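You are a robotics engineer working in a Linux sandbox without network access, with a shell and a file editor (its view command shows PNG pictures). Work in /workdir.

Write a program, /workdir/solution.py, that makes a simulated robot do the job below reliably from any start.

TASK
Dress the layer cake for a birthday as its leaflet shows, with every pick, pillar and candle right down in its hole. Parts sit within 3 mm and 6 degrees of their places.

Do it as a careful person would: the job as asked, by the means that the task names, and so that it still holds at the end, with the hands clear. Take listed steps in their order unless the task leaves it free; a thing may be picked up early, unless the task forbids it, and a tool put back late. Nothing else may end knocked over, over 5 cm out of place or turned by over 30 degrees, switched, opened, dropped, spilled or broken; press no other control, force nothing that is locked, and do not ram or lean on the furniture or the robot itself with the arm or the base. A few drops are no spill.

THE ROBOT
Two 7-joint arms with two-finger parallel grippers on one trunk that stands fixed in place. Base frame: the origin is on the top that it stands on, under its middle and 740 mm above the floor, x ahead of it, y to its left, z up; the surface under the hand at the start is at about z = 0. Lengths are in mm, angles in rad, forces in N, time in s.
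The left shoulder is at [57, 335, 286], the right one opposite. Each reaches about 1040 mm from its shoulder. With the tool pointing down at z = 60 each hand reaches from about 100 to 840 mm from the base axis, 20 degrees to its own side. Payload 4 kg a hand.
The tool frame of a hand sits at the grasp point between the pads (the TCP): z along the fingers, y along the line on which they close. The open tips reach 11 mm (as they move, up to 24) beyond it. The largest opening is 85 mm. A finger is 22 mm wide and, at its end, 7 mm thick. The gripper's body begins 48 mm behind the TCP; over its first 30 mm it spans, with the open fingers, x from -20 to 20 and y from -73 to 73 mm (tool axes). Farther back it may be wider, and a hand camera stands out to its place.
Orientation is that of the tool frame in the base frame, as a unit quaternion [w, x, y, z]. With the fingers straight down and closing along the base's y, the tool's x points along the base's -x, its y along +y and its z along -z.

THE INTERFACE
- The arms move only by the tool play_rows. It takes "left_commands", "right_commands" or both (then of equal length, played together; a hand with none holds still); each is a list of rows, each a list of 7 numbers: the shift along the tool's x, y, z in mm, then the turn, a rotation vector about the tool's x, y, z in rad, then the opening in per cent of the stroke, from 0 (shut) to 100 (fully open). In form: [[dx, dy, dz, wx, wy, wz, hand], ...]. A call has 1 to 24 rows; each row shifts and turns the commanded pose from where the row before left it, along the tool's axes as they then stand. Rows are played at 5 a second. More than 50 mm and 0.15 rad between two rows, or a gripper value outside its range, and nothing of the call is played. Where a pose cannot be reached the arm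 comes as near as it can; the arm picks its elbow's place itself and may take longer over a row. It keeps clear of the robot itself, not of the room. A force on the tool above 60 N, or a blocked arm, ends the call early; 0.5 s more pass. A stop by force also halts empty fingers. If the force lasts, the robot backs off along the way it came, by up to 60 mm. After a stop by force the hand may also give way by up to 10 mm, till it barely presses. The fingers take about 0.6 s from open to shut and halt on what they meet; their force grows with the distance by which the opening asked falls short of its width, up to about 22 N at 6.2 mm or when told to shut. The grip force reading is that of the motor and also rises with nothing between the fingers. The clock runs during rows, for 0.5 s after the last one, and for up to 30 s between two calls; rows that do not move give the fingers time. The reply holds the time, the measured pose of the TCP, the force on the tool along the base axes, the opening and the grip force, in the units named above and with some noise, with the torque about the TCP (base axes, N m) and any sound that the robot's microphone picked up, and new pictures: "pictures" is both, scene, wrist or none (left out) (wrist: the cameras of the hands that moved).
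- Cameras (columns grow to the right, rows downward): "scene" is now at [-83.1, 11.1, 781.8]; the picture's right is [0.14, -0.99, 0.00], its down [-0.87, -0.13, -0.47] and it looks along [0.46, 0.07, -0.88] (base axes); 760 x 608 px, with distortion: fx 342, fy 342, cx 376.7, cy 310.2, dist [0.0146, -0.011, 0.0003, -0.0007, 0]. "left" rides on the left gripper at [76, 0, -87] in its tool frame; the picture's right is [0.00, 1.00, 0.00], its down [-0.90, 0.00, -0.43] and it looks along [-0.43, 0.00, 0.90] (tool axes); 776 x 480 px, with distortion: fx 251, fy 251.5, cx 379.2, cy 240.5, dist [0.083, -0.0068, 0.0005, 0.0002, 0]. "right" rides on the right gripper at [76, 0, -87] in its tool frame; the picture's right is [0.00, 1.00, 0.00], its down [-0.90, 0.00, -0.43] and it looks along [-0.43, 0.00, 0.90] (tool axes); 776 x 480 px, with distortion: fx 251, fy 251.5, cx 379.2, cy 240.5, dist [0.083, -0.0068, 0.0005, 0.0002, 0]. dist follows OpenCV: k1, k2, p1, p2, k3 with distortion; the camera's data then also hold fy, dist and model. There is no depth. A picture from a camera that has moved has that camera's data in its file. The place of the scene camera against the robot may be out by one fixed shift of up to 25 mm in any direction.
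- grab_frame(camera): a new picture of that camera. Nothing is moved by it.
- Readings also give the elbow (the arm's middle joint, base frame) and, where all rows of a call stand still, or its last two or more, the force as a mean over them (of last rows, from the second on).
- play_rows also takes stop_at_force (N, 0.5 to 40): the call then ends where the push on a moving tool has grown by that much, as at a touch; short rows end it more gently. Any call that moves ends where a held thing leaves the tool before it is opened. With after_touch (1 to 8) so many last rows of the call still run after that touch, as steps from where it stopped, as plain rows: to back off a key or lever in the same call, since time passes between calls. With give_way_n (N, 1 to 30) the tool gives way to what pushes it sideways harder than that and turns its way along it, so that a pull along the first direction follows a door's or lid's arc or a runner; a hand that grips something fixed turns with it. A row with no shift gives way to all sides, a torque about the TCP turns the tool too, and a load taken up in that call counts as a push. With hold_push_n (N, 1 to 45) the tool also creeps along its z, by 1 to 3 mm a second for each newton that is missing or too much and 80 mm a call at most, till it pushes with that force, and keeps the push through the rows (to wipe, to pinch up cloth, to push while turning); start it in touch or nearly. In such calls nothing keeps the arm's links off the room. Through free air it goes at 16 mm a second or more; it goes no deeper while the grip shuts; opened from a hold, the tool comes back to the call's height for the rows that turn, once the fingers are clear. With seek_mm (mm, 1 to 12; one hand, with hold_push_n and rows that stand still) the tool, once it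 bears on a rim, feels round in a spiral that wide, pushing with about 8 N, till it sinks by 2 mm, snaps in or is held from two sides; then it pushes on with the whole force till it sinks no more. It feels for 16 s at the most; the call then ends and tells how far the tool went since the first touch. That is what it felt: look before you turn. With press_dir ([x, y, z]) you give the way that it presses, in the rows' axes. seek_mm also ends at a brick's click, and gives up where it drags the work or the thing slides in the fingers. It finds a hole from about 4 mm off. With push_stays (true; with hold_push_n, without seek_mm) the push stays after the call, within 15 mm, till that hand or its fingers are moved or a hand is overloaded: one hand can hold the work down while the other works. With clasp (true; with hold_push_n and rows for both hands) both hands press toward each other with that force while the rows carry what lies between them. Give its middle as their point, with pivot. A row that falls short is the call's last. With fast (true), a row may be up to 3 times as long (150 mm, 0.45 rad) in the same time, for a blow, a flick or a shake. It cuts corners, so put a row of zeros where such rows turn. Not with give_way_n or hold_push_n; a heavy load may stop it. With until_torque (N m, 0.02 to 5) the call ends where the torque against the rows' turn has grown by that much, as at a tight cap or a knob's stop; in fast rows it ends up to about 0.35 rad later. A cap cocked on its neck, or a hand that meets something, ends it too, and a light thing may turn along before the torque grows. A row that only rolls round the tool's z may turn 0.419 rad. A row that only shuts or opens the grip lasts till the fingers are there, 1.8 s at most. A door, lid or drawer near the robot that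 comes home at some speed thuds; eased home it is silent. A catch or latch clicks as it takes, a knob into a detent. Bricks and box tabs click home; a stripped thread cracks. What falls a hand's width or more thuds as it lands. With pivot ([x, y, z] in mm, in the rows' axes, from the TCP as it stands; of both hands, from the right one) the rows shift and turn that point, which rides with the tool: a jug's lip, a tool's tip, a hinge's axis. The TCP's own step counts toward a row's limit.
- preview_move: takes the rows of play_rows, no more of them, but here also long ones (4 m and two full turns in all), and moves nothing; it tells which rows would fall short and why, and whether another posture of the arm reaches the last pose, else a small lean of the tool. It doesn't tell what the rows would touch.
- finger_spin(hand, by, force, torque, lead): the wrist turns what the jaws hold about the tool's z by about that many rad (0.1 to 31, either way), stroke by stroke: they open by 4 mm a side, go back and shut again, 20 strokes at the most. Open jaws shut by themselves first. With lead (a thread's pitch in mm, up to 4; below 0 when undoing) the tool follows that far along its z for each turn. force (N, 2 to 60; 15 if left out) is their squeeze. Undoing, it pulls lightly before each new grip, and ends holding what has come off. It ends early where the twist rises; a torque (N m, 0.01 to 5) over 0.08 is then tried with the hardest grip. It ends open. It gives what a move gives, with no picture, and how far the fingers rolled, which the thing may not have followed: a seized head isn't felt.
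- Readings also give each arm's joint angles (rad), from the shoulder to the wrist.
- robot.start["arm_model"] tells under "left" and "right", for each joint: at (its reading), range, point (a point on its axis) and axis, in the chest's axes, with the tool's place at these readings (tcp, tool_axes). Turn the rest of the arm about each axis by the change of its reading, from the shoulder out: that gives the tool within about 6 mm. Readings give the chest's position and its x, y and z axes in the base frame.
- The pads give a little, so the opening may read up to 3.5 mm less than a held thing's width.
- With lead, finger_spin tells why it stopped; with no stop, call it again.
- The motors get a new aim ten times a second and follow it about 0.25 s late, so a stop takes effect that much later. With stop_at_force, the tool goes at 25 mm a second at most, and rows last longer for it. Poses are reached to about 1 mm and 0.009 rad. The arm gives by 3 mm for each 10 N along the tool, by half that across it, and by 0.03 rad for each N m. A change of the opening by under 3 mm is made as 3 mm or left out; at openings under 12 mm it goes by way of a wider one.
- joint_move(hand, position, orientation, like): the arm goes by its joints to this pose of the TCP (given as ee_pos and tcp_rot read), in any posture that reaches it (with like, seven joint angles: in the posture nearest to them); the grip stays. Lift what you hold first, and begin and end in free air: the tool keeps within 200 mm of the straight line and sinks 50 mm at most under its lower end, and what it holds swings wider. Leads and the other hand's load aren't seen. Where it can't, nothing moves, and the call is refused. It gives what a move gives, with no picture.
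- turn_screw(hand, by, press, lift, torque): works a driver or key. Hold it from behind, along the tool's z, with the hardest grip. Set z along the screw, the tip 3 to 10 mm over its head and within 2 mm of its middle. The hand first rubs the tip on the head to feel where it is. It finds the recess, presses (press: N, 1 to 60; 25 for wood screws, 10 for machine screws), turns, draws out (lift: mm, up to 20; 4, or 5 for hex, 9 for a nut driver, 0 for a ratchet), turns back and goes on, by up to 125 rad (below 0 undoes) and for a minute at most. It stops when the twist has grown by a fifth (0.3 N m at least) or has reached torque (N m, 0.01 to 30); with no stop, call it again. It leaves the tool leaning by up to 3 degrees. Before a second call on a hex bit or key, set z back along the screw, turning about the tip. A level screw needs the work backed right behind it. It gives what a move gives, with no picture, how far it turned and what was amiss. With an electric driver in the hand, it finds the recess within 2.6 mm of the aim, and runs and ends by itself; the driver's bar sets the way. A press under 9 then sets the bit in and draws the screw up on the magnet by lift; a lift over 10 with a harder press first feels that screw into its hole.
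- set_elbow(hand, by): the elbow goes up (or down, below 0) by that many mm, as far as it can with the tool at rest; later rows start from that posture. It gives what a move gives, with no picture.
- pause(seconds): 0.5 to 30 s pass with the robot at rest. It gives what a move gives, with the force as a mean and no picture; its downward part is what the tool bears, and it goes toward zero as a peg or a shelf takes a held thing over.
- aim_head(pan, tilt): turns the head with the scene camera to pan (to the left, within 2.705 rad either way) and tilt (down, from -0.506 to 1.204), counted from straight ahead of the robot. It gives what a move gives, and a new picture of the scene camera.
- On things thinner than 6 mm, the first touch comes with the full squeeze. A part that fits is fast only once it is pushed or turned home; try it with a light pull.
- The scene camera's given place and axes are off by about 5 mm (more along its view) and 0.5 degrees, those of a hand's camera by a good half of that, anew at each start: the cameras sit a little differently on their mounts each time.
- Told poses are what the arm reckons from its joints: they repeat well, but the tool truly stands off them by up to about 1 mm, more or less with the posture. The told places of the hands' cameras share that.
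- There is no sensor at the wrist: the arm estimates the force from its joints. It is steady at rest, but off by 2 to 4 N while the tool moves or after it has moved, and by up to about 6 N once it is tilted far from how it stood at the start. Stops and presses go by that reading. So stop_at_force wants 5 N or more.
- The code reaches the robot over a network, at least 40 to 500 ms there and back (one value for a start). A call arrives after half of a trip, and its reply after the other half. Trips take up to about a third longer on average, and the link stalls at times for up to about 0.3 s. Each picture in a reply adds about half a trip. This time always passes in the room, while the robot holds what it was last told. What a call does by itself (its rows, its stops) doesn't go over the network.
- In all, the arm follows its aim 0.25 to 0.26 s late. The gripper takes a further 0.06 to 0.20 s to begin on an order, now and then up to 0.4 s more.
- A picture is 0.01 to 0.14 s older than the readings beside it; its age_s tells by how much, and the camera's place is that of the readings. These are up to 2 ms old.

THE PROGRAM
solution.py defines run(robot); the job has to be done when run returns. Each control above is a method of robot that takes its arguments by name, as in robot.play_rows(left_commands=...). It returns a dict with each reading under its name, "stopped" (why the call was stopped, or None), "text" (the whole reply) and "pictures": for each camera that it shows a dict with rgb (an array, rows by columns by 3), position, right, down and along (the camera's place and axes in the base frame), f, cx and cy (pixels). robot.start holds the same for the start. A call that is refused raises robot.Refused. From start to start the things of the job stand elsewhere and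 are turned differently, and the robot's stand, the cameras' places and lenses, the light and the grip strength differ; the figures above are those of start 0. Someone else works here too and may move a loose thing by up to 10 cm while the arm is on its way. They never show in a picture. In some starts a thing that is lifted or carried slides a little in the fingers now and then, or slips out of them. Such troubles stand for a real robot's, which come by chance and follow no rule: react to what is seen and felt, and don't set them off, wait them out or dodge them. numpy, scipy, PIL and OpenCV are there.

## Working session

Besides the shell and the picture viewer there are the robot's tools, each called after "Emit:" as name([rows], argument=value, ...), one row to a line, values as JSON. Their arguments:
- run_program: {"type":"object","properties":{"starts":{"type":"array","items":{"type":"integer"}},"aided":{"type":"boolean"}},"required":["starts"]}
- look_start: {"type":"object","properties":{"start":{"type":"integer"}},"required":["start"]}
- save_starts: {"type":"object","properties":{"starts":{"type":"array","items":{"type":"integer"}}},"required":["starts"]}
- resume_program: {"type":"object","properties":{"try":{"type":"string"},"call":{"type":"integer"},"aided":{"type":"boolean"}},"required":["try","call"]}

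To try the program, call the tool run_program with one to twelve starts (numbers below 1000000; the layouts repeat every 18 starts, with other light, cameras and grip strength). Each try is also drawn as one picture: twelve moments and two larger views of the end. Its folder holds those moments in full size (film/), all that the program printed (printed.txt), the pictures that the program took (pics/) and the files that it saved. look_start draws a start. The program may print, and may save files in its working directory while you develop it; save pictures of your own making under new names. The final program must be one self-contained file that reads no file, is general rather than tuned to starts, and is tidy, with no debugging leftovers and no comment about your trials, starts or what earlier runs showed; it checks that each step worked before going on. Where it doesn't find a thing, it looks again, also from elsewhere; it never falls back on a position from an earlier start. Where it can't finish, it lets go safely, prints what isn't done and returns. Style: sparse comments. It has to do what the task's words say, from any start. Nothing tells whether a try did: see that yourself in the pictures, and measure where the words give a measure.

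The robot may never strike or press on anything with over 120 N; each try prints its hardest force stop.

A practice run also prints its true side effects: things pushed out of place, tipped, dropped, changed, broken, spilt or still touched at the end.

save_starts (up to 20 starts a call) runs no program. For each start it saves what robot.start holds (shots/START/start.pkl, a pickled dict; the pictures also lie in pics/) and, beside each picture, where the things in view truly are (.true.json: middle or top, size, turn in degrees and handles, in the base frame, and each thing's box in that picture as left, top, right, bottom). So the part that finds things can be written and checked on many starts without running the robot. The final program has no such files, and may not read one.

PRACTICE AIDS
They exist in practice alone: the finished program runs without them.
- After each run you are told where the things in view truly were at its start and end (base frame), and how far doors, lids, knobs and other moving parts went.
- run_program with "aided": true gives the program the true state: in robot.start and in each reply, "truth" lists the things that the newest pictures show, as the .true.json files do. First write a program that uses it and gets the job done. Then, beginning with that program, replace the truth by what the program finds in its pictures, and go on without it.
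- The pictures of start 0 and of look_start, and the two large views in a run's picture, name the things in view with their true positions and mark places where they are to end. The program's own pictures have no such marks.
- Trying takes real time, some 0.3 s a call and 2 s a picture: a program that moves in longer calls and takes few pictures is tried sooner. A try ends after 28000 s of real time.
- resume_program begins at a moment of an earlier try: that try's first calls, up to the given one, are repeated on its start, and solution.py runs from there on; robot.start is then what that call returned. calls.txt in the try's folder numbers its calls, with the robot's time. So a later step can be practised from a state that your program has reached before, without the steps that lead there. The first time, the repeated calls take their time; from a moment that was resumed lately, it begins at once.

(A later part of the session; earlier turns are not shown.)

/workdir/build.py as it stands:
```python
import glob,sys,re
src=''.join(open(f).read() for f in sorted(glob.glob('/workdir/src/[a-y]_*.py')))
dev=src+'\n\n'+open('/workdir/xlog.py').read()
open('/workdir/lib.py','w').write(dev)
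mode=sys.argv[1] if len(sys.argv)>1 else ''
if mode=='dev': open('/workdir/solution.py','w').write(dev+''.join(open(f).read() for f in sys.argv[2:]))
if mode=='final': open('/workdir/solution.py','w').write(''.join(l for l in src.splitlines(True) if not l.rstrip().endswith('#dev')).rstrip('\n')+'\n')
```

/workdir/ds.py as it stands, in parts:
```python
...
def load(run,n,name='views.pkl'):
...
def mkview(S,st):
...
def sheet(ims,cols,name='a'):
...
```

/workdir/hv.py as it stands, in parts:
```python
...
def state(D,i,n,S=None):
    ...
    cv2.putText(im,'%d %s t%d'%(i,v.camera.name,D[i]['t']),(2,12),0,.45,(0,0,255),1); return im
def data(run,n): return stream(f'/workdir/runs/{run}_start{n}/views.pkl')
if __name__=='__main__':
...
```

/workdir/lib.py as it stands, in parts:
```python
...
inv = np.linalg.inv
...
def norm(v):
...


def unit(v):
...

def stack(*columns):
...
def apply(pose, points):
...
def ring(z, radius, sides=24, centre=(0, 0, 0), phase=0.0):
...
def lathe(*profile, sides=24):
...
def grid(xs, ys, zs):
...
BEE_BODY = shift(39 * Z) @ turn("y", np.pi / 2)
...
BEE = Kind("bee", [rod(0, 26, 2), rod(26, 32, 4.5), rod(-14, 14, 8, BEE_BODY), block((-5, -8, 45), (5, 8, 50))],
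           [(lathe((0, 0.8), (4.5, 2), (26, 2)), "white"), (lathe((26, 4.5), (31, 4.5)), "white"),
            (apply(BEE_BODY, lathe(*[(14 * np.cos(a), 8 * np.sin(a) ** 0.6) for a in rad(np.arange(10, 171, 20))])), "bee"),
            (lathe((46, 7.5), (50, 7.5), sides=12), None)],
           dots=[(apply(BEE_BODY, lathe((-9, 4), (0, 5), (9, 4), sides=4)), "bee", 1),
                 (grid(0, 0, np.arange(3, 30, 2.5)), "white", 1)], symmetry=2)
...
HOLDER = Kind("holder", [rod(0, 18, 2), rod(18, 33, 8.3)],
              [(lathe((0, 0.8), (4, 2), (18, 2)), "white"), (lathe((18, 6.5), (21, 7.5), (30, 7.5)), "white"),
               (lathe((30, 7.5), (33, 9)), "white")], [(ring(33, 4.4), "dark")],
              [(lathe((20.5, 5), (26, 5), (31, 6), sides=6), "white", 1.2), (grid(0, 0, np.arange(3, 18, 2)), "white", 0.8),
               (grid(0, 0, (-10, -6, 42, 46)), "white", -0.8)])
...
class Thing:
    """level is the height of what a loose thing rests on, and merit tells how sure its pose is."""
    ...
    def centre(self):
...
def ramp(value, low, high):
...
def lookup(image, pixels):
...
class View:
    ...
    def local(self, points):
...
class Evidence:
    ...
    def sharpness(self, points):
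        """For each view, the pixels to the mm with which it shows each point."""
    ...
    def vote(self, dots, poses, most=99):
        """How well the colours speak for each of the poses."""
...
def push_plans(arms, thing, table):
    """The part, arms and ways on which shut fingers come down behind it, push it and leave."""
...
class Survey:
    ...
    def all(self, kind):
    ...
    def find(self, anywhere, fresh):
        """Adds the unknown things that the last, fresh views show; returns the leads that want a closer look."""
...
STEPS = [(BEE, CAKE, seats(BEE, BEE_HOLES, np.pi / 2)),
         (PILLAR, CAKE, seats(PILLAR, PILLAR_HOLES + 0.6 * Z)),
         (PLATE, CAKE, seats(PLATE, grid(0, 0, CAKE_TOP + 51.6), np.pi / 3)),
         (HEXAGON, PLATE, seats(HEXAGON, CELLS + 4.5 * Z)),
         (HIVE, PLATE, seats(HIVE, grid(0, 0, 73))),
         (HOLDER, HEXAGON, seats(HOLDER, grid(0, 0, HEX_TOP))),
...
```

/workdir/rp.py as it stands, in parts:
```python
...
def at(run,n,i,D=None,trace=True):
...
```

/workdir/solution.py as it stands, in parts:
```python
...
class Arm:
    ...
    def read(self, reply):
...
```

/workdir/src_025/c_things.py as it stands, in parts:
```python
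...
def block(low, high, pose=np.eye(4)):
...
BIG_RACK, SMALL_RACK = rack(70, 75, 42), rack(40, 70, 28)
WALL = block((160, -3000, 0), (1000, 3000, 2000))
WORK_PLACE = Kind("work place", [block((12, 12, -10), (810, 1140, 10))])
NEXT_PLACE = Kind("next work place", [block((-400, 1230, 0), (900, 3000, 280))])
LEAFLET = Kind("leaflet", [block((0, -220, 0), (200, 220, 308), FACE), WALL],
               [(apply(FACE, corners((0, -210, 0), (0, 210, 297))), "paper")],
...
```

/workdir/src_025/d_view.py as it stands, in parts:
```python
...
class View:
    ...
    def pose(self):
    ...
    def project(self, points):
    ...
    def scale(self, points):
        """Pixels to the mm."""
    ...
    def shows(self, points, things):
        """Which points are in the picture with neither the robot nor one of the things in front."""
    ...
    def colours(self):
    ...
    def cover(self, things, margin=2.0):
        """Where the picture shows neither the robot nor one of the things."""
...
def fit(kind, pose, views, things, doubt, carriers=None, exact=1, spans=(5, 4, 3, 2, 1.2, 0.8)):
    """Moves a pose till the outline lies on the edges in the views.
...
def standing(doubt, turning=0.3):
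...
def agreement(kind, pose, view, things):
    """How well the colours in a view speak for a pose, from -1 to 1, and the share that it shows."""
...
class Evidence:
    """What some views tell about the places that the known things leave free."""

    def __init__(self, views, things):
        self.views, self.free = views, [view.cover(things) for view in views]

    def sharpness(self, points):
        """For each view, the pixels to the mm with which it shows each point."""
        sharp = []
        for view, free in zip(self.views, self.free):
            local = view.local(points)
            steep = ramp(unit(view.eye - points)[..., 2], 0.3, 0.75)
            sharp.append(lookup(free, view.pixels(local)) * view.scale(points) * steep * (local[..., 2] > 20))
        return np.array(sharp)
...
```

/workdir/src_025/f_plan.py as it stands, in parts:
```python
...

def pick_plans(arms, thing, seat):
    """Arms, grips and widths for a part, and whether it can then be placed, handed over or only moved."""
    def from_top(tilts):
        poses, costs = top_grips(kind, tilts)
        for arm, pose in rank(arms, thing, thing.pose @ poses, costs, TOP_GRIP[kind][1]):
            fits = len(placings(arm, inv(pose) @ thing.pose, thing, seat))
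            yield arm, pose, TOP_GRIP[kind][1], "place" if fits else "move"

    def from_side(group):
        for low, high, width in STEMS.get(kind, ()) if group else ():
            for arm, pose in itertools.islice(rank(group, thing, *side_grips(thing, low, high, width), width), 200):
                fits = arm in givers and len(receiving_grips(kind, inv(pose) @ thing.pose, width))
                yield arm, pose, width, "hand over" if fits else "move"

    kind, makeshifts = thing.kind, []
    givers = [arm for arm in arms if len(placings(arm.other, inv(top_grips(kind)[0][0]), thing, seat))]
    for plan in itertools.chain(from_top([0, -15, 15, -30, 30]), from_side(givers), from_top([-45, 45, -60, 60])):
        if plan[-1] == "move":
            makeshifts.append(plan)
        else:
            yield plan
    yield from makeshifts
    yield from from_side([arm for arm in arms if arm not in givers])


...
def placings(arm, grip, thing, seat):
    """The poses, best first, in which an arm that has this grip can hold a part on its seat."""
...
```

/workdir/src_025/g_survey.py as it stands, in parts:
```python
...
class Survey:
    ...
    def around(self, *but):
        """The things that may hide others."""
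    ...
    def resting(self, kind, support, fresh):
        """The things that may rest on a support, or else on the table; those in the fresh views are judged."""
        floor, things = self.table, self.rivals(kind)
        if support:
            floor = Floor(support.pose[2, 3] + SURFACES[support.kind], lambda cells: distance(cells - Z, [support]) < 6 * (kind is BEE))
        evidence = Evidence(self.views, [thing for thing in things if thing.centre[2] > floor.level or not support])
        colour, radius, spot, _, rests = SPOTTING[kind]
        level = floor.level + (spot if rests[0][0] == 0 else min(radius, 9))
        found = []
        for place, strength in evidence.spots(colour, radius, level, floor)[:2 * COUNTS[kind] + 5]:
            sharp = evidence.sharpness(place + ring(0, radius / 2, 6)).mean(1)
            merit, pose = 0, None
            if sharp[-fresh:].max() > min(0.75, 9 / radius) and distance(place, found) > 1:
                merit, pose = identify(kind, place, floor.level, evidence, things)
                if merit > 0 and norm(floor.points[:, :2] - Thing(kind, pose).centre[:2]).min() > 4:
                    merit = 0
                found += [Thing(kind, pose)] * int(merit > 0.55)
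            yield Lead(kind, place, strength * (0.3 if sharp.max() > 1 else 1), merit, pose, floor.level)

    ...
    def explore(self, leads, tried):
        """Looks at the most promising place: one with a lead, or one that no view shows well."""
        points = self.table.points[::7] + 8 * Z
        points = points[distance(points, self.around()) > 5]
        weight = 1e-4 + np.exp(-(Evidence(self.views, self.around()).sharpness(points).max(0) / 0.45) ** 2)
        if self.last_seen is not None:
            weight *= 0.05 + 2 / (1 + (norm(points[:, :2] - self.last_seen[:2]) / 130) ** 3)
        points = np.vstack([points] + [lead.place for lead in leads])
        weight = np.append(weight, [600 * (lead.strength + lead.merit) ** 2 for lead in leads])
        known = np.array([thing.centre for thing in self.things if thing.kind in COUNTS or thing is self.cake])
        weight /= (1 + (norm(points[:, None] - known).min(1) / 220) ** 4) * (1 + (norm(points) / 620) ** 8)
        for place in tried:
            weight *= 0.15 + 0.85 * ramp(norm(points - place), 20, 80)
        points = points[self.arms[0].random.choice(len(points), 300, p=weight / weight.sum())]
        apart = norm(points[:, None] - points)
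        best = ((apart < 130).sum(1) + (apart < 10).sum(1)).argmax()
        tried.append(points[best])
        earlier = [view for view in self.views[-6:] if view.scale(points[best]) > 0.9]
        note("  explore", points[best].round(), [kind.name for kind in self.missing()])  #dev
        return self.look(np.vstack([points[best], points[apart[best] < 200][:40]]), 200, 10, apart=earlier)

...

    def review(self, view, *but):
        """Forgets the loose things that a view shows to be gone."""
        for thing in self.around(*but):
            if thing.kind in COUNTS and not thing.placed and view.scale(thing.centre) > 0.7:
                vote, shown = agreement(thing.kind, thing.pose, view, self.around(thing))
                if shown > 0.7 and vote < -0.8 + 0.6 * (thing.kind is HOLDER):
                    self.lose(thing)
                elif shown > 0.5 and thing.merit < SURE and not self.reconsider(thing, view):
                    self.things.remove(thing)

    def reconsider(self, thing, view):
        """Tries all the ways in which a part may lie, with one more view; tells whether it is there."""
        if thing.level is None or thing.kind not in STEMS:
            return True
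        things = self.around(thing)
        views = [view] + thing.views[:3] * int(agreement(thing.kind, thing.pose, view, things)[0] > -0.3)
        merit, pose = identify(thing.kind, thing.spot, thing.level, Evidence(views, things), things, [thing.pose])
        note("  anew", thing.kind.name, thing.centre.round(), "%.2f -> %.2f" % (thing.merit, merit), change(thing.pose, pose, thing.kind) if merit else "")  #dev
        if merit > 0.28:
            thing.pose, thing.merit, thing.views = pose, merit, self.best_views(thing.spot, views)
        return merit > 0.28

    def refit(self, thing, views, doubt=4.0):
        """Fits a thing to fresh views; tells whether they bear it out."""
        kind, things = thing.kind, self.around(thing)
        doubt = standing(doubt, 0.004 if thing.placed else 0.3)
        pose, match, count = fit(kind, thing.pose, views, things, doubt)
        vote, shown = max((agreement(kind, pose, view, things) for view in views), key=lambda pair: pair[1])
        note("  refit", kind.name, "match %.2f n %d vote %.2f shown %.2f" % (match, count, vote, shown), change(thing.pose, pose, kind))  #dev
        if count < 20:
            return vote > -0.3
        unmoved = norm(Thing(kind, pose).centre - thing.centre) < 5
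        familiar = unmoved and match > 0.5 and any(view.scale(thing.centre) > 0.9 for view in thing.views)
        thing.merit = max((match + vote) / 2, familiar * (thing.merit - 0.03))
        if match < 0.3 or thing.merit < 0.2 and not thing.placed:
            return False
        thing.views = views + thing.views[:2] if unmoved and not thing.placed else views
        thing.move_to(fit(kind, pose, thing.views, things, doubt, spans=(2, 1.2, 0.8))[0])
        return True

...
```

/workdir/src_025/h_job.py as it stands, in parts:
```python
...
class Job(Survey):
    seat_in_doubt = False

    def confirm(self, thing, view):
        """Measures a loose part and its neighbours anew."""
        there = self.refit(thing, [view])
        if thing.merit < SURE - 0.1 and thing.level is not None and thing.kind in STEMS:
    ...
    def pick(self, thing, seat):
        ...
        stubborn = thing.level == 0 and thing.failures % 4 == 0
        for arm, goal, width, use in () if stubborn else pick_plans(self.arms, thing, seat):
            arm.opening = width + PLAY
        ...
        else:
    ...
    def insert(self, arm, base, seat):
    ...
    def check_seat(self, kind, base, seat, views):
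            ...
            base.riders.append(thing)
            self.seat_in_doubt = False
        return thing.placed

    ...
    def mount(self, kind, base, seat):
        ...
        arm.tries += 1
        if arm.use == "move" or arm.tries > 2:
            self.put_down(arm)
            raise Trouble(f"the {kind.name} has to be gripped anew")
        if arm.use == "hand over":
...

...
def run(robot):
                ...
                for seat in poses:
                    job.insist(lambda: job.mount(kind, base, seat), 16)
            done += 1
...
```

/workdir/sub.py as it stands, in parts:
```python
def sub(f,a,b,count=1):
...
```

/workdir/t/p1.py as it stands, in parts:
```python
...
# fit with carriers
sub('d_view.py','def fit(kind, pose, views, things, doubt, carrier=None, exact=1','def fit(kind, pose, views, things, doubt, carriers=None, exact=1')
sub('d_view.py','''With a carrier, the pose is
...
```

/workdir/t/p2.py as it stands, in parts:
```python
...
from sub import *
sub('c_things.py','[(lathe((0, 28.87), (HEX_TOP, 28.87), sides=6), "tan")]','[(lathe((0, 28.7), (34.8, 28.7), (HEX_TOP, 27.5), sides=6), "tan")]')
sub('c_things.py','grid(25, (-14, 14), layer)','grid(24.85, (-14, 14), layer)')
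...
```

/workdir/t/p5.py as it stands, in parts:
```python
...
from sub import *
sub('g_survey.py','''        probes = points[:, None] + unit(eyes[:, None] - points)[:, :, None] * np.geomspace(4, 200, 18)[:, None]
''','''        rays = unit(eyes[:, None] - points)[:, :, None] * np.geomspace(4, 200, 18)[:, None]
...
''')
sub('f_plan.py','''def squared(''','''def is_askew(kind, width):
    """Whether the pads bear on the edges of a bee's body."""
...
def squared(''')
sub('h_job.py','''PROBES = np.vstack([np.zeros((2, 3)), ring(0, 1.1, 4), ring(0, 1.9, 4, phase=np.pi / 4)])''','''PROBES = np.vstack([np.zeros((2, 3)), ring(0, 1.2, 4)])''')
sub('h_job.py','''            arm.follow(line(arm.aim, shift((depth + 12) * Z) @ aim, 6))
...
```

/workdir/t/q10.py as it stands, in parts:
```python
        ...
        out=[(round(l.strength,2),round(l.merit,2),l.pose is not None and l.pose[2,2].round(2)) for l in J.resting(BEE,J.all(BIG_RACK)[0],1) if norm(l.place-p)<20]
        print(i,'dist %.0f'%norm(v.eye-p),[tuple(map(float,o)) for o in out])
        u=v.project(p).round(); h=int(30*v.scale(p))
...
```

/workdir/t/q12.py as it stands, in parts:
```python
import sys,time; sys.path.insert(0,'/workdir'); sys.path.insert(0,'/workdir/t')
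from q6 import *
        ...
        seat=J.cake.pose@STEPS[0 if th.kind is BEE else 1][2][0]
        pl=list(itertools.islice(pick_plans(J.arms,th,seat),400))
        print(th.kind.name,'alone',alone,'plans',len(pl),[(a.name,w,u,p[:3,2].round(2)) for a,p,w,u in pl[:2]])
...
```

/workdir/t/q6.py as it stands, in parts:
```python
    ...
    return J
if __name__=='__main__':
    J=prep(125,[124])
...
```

```bash
cd /workdir && python - <<'E'
from sub import *
# the other arm places after a failure
sub('f_plan.py','''def pick_plans(arms, thing, seat):
    """Arms, grips and widths for a part, and whether it can then be placed, handed over or only moved."""''','''def pick_plans(arms, thing, seat, spared):
    """Arms, grips and widths for a part, and whether it can then be placed, handed over or only moved.

    The spared arm is to place it only if the other one can't."""''')
sub('f_plan.py','''            fits = len(placings(arm, inv(pose) @ thing.pose, thing, seat))''','''            fits = arm is not spared and len(placings(arm, inv(pose) @ thing.pose, thing, seat))''')
sub('f_plan.py','''    for plan in itertools.chain(from_top([0''','''    if spared in givers:
        givers = [spared]
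    else:
        spared = None
    for plan in itertools.chain(from_top([0''')
sub('h_job.py','''    seat_in_doubt = False
''','''    seat_in_doubt = False
    spared = None
''')
sub('h_job.py','pick_plans(self.arms, thing, seat):','pick_plans(self.arms, thing, seat, self.spared):')
sub('h_job.py','''        if arm.use == "move" or arm.tries > 2:
''','''        if arm.use == "move" or arm.tries > 2:
            self.spared = arm if arm.use == "place" else None
''')
sub('h_job.py','''            self.seat_in_doubt = False
        return thing.placed''','''            self.seat_in_doubt, self.spared = False, None
        return thing.placed''')
sub('h_job.py','job.mount(kind, base, seat), 16)','job.mount(kind, base, seat), 30)')
# parts in the shade
sub('d_view.py','''    """What some views tell about the places that the known things leave free."""

    def __init__(self, views, things):
        self.views, self.free = views, [view.cover(things) for view in views]
''','''    """What some views tell about the places that the known things above a level leave free."""

    def __init__(self, views, things, level=0):
        self.views, self.free = views, [view.cover([thing for thing in things if thing.centre[2] > level]) for view in views]
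''')
sub('g_survey.py','''Evidence(self.views, [thing for thing in things if thing.centre[2] > floor.level or not support])''','''Evidence(self.views, things, floor.level)''')
sub('g_survey.py','''Evidence(views, things), things, [thing.pose])''','''Evidence(views, things, thing.level), things, [thing.pose])''')
sub('g_survey.py','''    def review(self, view, *but):''','''    def has_outline(self, thing, view):
        """Whether a view shows a thing's outline, as it does also in the shade."""
        return fit(thing.kind, thing.pose, [view], self.around(thing), standing(2))[1] > 0.55

    def review(self, view, *but):''')
sub('g_survey.py','''vote < -0.8 + 0.6 * (thing.kind is HOLDER):''','''vote < -0.8 + 0.6 * (thing.kind is HOLDER) and not self.has_outline(thing, view):''')
sub('g_survey.py','''        views = [view] + thing.views[:3] * int(agreement(thing.kind, thing.pose, view, things)[0] > -0.3)
''','''        unmoved = agreement(thing.kind, thing.pose, view, things)[0] > -0.3 or self.has_outline(thing, view)
        views = [view] + [other for other in thing.views if unmoved and other is not view][:3]
''')
sub('g_survey.py','''            return vote > -0.3
''','''            return vote > -0.3 or match > 0.55
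''')
E
python build.py; sed -i 's/pick_plans(J.arms,th,seat)/pick_plans(J.arms,th,seat,None)/' t/q6.py t/q11.py t/q12.py
cat > t/q16.py <<'E'
import sys,time; sys.path.insert(0,'/workdir'); sys.path.insert(0,'/workdir/t')
from rp import *
def probe(run,n,p,lo,hi,most=20,kind=BEE):
    D=data(run,n); p=np.array(p,float); ims=[]; got=[]
    for i in range(lo,hi):
        w=D[i]['view']; e=w['told'][:3,3]; loc=(p-e)@w['told'][:3,:3]
        if w['camera']!='scene' and norm(loc)<300 and unit(e-p)[2]>.6 and abs(loc[0]/loc[2])<1.3 and abs(loc[1]/loc[2])<.85 and loc[2]>0: got.append(i)
    for i in got:
        J=at(run,n,i,D); v=mkview(J,D[i]); J.views=[v]
        J.things[:]=[t for t in J.things if not(t.kind is kind and not t.placed and norm(t.centre-p)<40)]
        if not v.shows(p[None],J.around())[0] or len(ims)>=most: continue
        out=[(round(float(l.strength),2),round(float(l.merit),2),l.pose is not None and round(float(l.pose[2,2]),2)) for l in J.resting(kind,None,1) if norm(l.place-p)<20]
        print(i,'dist %.0f'%norm(v.eye-p),out)
        u=v.project(p).round(); h=int(45*v.scale(p)); c=lambda im:cv2.resize(cv2.getRectSubPix(im,(2*h,2*h),tuple(map(float,u))),(150,150))
        a=c(v.raw); cv2.putText(a,str(i),(2,12),0,.45,(255,0,0),1)
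        ims.append(np.vstack([a,np.dstack([c(v.colours['bee']),c(v.colours['white']),c((100*(1-Evidence([v],J.around()).free[0])).astype(np.uint8))])]))
    sheet(ims,10)
if __name__=='__main__': probe('025',27,(358,298,14),134,500)
E
python t/q16.py
```

```text
135 dist 189 [(0.15, 0.29, 0.0)]
157 dist 192 [(0.05, 0.0, False)]
159 dist 251 [(0.25, 0.0, False)]
168 dist 190 []
174 dist 215 [(0.15, 0.15, 0.0)]
188 dist 246 [(0.33, 0.0, False)]
192 dist 267 [(0.39, 0.0, False)]
198 dist 197 [(0.27, 0.16, -0.71)]
201 dist 209 [(0.13, 0.19, 0.19)]
205 dist 287 [(0.48, 0.0, False), (0.3, 0.0, False)]
207 dist 224 [(0.09, 0.28, 0.34)]
217 dist 231 [(0.13, 0.4, 0.34)]
221 dist 276 [(0.48, 0.6, 0.34)]
223 dist 193 [(0.14, 0.47, 0.34)]
225 dist 194 [(0.17, 0.2, 0.19)]
229 dist 249 [(0.42, 0.0, False)]
231 dist 194 [(0.07, 0.15, 0.0)]
241 dist 298 [(0.4, 0.0, False)]
257 dist 191 [(0.13, 0.23, 0.0)]
260 dist 203 [(0.1, 0.14, 0.19)]
```

View /workdir/v/a.png

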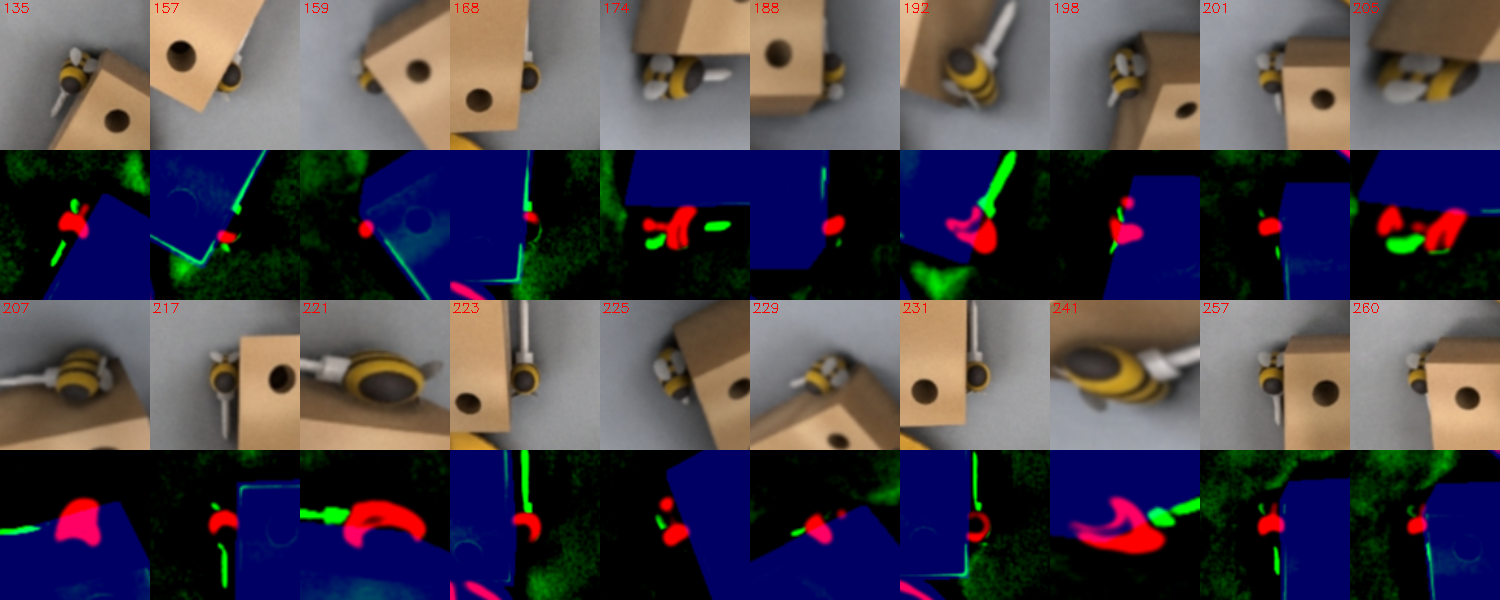

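```bash
cd /workdir && cat > t/q17.py <<'E'
import sys,time; sys.path.insert(0,'/workdir'); sys.path.insert(0,'/workdir/t')
from rp import *
D=data('025',27); J=at('025',27,133,D); th=min(J.all(BEE),key=lambda t:norm(t.centre-[346,298,9])); P=th.pose.copy()
alt={'old':BEE.dots[0][0],'eq6':apply(BEE_BODY,lathe((0,6.5),sides=8)),'mix':apply(BEE_BODY,lathe((-4,6),(0,6.5),(4,6),sides=8))}
for i in (135,157,168,174,188,192,198,201,205,207,217,221,223,225,229,231,241,257,260):
    J=at('025',27,i,D); v=mkview(J,D[i]); things=[t for t in J.around() if not(t.kind is BEE and not t.placed)]
    pose,m,c=fit(BEE,P,[v],things,standing(4)); E=Evidence([v],things)
    s='%d match %.2f n %d sharp %.2f'%(i,m,c,E.sharpness(Thing(BEE,pose).spot+ring(0,4.5,6)).mean())
    for k,p in alt.items(): s+=' %s %.2f'%(k,E.vote([(p,'bee',1)],pose[None])[0])
    print(s,'spike %.2f'%E.vote(BEE.dots[1:],pose[None])[0],'agree',np.round(agreement(BEE,pose,v,things),2))
E
python t/q17.py
```

```text
135 match 0.80 n 36 sharp 1.33 old 0.26 eq6 0.19 mix 0.26 spike 0.48 agree [0.39 1.  ]
157 match 0.86 n 25 sharp 0.43 old -0.11 eq6 -0.03 mix -0.04 spike 0.00 agree [-0.21  0.38]
168 match 0.81 n 29 sharp 0.44 old -0.26 eq6 -0.12 mix -0.13 spike 0.00 agree [-0.72  0.48]
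174 match 0.77 n 37 sharp 1.17 old 0.24 eq6 0.04 mix 0.17 spike 0.09 agree [0.16 1.  ]
188 match 0.74 n 17 sharp 0.38 old -0.02 eq6 0.03 mix 0.12 spike 0.00 agree [-0.43  0.73]
192 match 0.77 n 48 sharp 0.32 old 0.33 eq6 0.37 mix 0.26 spike 0.95 agree [0.71 1.  ]
198 match 0.67 n 36 sharp 0.41 old -0.01 eq6 0.14 mix 0.09 spike 0.37 agree [0.14 1.  ]
201 match 0.78 n 20 sharp 0.81 old -0.10 eq6 0.04 mix 0.10 spike -0.20 agree [-0.26  1.  ]
205 match 0.64 n 27 sharp 0.68 old 0.17 eq6 -0.41 mix -0.26 spike -1.00 agree [-0.45  1.  ]
207 match 0.70 n 60 sharp 0.00 old 0.17 eq6 0.00 mix 0.08 spike 0.27 agree [0.59 1.  ]
217 match 0.77 n 36 sharp 1.09 old 0.31 eq6 -0.17 mix -0.06 spike 0.57 agree [0.43 1.  ]
221 match 0.81 n 68 sharp 0.61 old 0.49 eq6 0.62 mix 0.59 spike 1.00 agree [0.59 1.  ]
223 match 0.74 n 57 sharp 1.30 old 0.03 eq6 0.35 mix 0.34 spike 0.99 agree [0.47 1.  ]
225 match 0.72 n 30 sharp 1.30 old -0.03 eq6 -0.23 mix -0.13 spike -0.99 agree [-0.54  1.  ]
229 match 0.62 n 26 sharp 0.44 old 0.01 eq6 0.11 mix 0.01 spike 0.03 agree [0.04 1.  ]
231 match 0.64 n 47 sharp 0.86 old -0.16 eq6 0.11 mix 0.08 spike 0.46 agree [0.11 0.92]
241 match 0.75 n 64 sharp 0.28 old 0.33 eq6 0.37 mix 0.31 spike 0.88 agree [0.48 1.  ]
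257 match 0.77 n 29 sharp 0.88 old 0.20 eq6 0.10 mix 0.17 spike 0.39 agree [0.23 0.96]
260 match 0.85 n 16 sharp 0.41 old 0.09 eq6 0.13 mix 0.16 spike 0.00 agree [-0.08  0.56]
```

```bash
cd /workdir && python - <<'E'
from sub import *
sub('g_survey.py','''[600 * (lead.strength + lead.merit) ** 2 for lead in leads]''','''[600 * (lead.strength + lead.merit) ** 2 + 3000 * ramp(lead.merit, 0.22, 0.3) for lead in leads]''')
E
python build.py; python - <<'E'
import sys; sys.path.insert(0,'/workdir'); sys.path.insert(0,'/workdir/t')
from hv import *
D=data('025',30); ims=[]
for i in (185,186,199,203):
    S=state(D,i,30); v=mkview(S,D[i]); im=v.raw.copy(); L=S.leaflet.pose
    for x,col in((160,(255,0,0)),(200,(0,255,0))):
        P=apply(L,grid(x,np.arange(-600,700,10),0)); ok=v.local(P)[:,2]>20
        for u in v.project(P[ok]): cv2.circle(im,tuple(u.round().astype(int).tolist()),1,col,-1)
    cv2.circle(im,tuple(v.project(np.array([712,-10,8.])).round().astype(int).tolist()),22,(0,0,255),1); cv2.putText(im,str(i),(2,12),0,.45,(255,0,0),1)
    ims.append(im)
sheet(ims,2)
E
```

```text
(no output)
```

View /workdir/v/a.png

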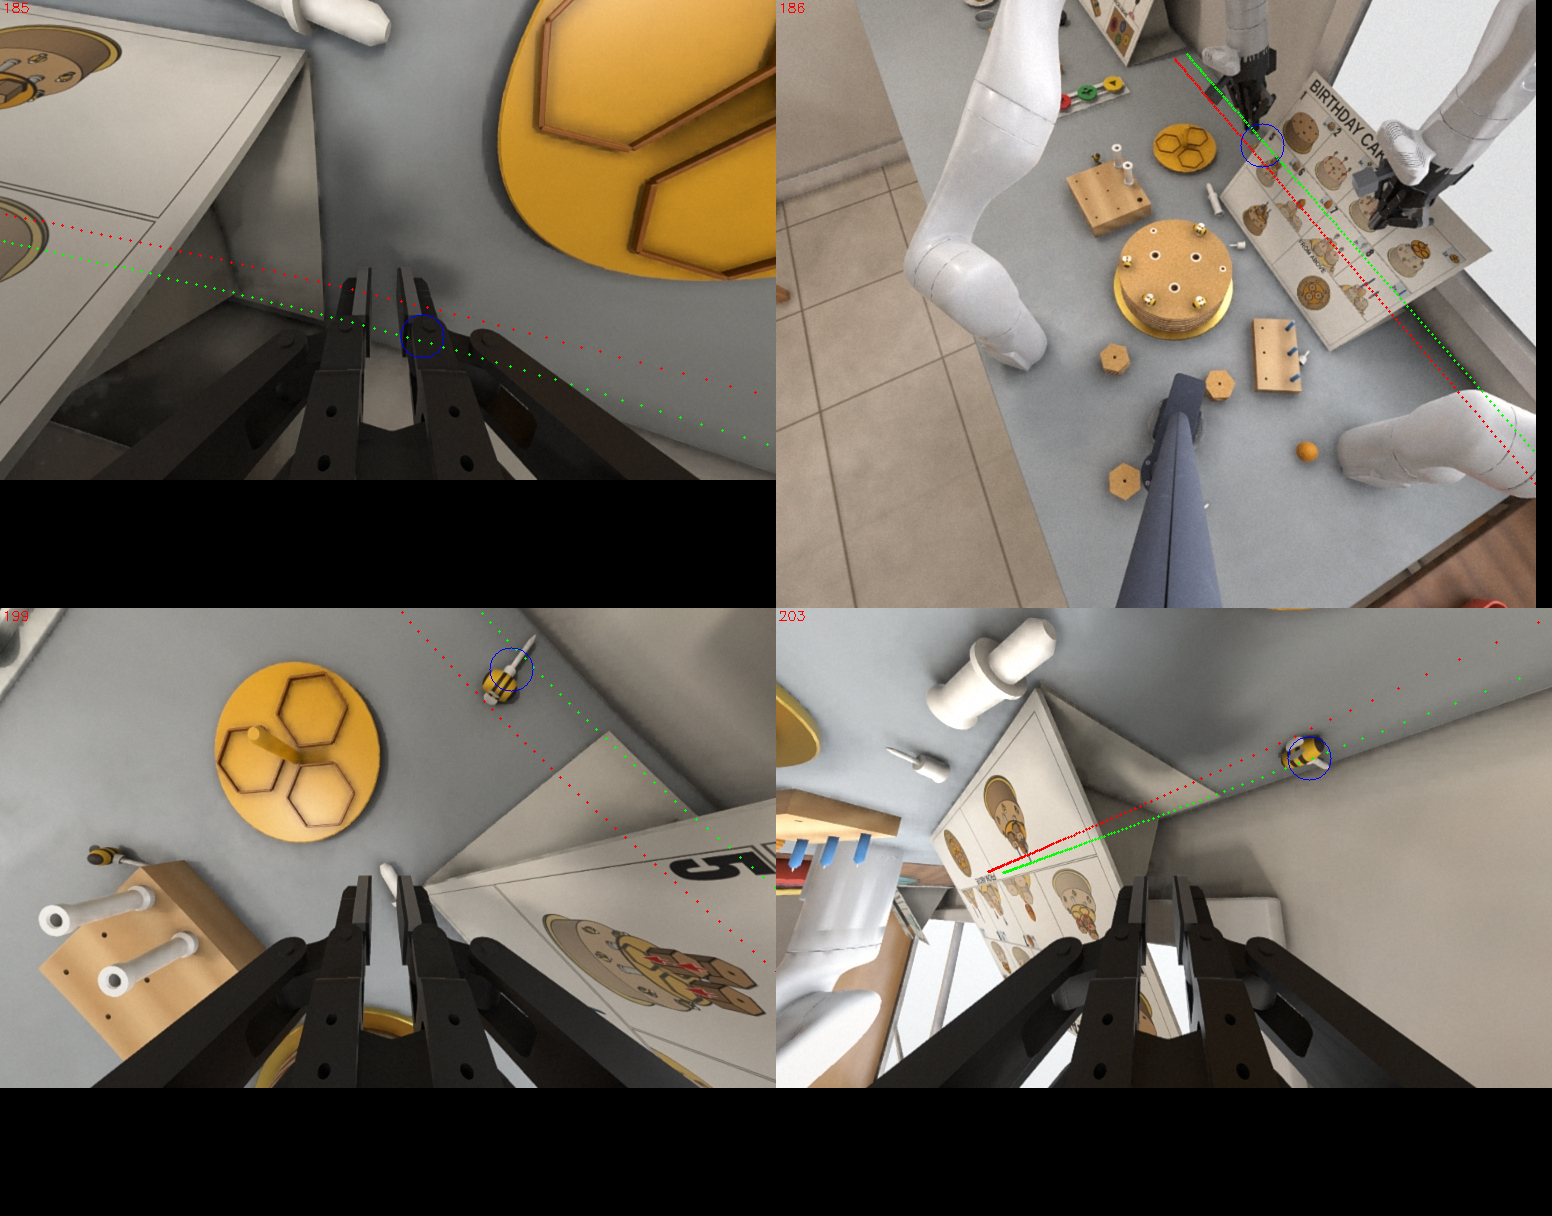

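```bash
cd /workdir && python - <<'E'
import sys; sys.path.insert(0,'/workdir'); sys.path.insert(0,'/workdir/t')
from hv import *
import pickle
ims=[]
for run,ns in(('019',range(6)),('020',range(6,12)),('024',range(12,18))):
  for n in ns:
    f=open(f'/workdir/runs/{run}_start{n}/views.pkl','rb'); D=[pickle.load(f) for _ in range(30)]
    S=state(D,29,n); V=[mkview(S,d) for d in D[3:]]; L=S.leaflet.pose
    xs=np.arange(300,60,-2.); ys=np.arange(750,-650,-2.); P=apply(L,stack(*np.meshgrid(xs,ys,indexing='ij'),0).reshape(-1,3)).reshape(len(xs),len(ys),3)
    E=Evidence(V,S.things[:1]+[S.leaflet]); sh=np.array([lookup(fr,v.project(P))*v.scale(P)*(v.local(P)[...,2]>20) for v,fr in zip(V,E.free)]); b=sh.argmax(0); im=np.zeros(P.shape,np.uint8)
    for k,v in enumerate(V):
        m=(b==k)&(sh[k]>0)
        if m.any(): im[m]=lookup(v.raw,v.project(P[m]))
    im[70,::4]=(255,0,0); im[50,::4]=(0,255,0); cv2.putText(im,str(n),(2,112),0,.5,(255,0,0),1); im[-2:]=255; ims.append(im)
sheet(ims,2)
E
```

```text
(no output)
```

View /workdir/v/a.png

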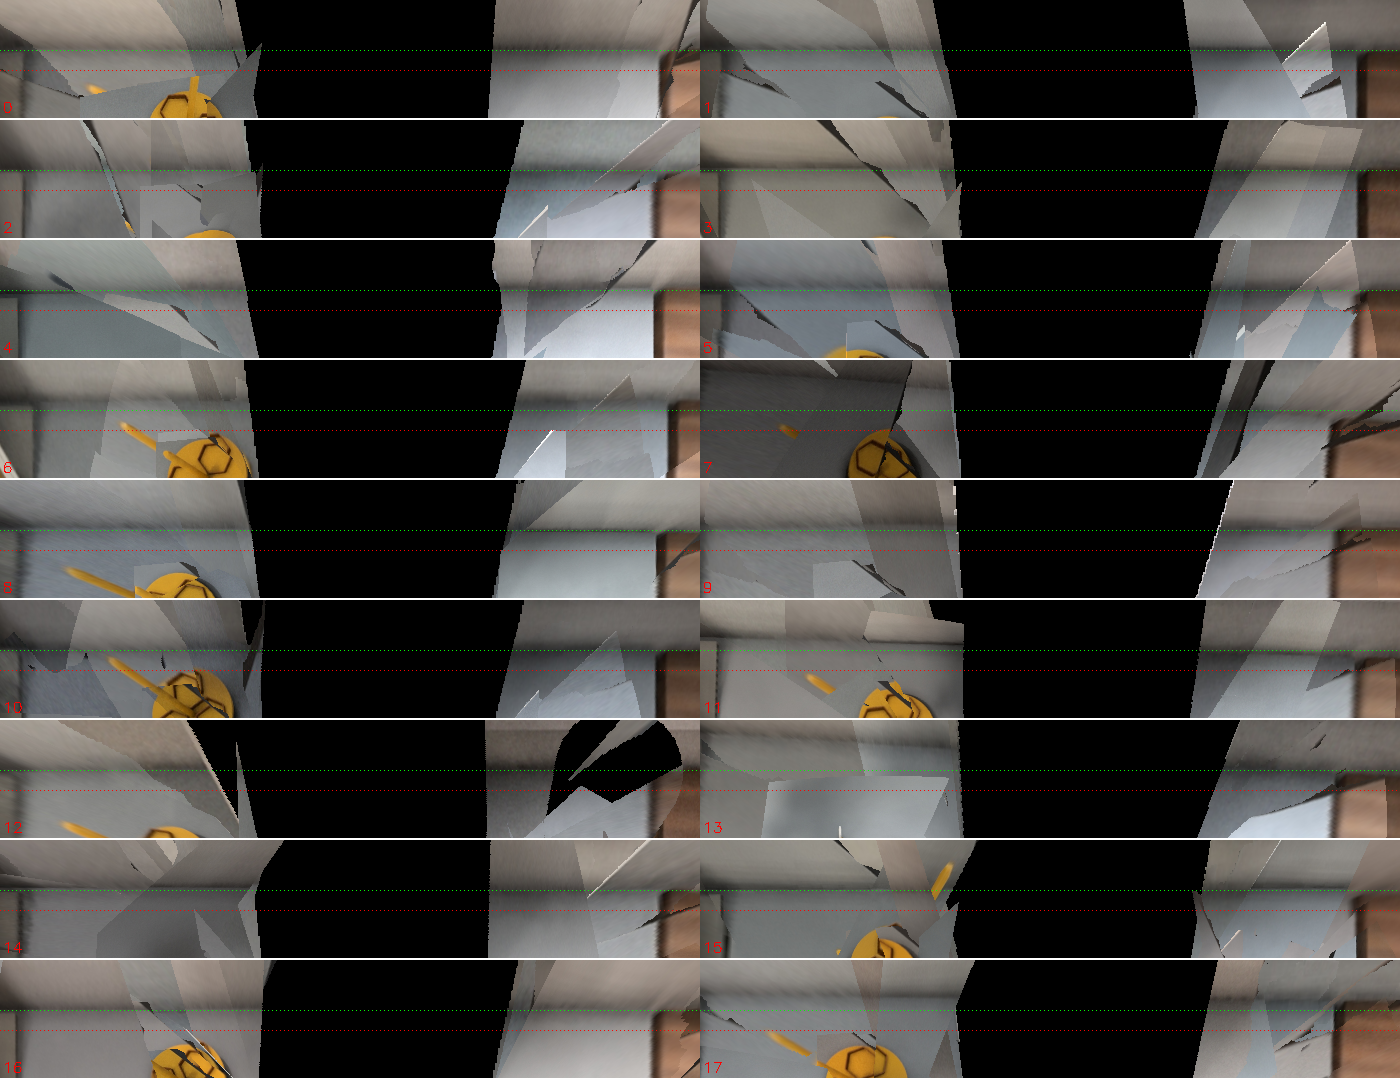

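```bash
cd /workdir && python - <<'E'
from sub import *
sub('c_things.py','''WALL = block((160, -3000, 0), (1000, 3000, 2000))''','''WALL = [block((190, -3000, 0), (1000, 3000, 2000)), block((160, -3000, 110), (1000, 3000, 2000))]''')
sub('c_things.py','''FACE), WALL],''','''FACE), *WALL],''')
E
python build.py && cat > t/q18.py <<'E'
import sys,time; sys.path.insert(0,'/workdir'); sys.path.insert(0,'/workdir/t')
from rp import *
D=data('025',30); J=at('025',30,199,D); J.views=[mkview(J,D[199])]; J.find(True,1)
for th in J.all(BEE):
    if th.centre[0]>650:
        seat=J.cake.pose@STEPS[0][2][0]
        pl=list(itertools.islice(pick_plans(J.arms,th,seat,None),10)); print(th.centre,[(a.name,w,u,p[:3,2].round(2)) for a,p,w,u in pl[:3]])
        pu=list(itertools.islice(push_plans(J.arms,th,J.table),30)); print({tuple((w[3]-w[2])[:2,3].round().tolist()):0 for _,a,w in pu})
J=at('025',30,114,D); th=min(J.all(BEE),key=lambda t:norm(t.centre-[477,137,8]))
seat=min(J.cake.pose@STEPS[0][2],key=lambda s:norm(s[:3,3]-[302,0,50]))
for sp in (None,*J.arms): print(sp and sp.name,[(a.name,w,u) for a,p,w,u in itertools.islice(pick_plans(J.arms,th,seat,sp),3)])
E
python t/q18.py; python build.py dev && rm -rf src_026 && cp -r src src_026 && python -c "import solution"
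```

```text
  cand bee 0.59 [712. -10.   8.] 0.0
[712.41 -10.16   8.  ] []
{(-17.0, -29.0): 0, (-24.0, -24.0): 0, (29.0, 17.0): 0, (-29.0, -17.0): 0}
None [('right', 4, 'hand over'), ('right', 4, 'hand over'), ('right', 4, 'hand over')]
left [('left', 4, 'hand over'), ('left', 4, 'hand over'), ('left', 4, 'hand over')]
right [('right', 4, 'hand over'), ('right', 4, 'hand over'), ('right', 4, 'hand over')]
```

```bash
cd /workdir && ls && wc -l src/*.py && python build.py dev && python -c "import ast;ast.parse(open('solution.py').read());print('ok')" && diff -rq src src_026
```

```text
__pycache__
build.py
cal1.py
dev.py
dry.py
ds.py
fake.py
geo.py
hv.py
ins.py
kin.py
lib.py
m0.py
pics
rp.py
runs
shots
solution.py
src
src_019
src_020
src_024
src_025
src_026
src_c5
start0
sub.py
sv.py
t
v
vv.py
x1.py
x2.py
x3.py
x4.py
x5.py
x6.py
x7.py
x8.py
xlog.py
   112 src/a_math.py
   135 src/b_kin.py
   180 src/c_things.py
   440 src/d_view.py
   284 src/e_arm.py
   207 src/f_plan.py
   378 src/g_survey.py
   403 src/h_job.py
  2139 total
ok
```

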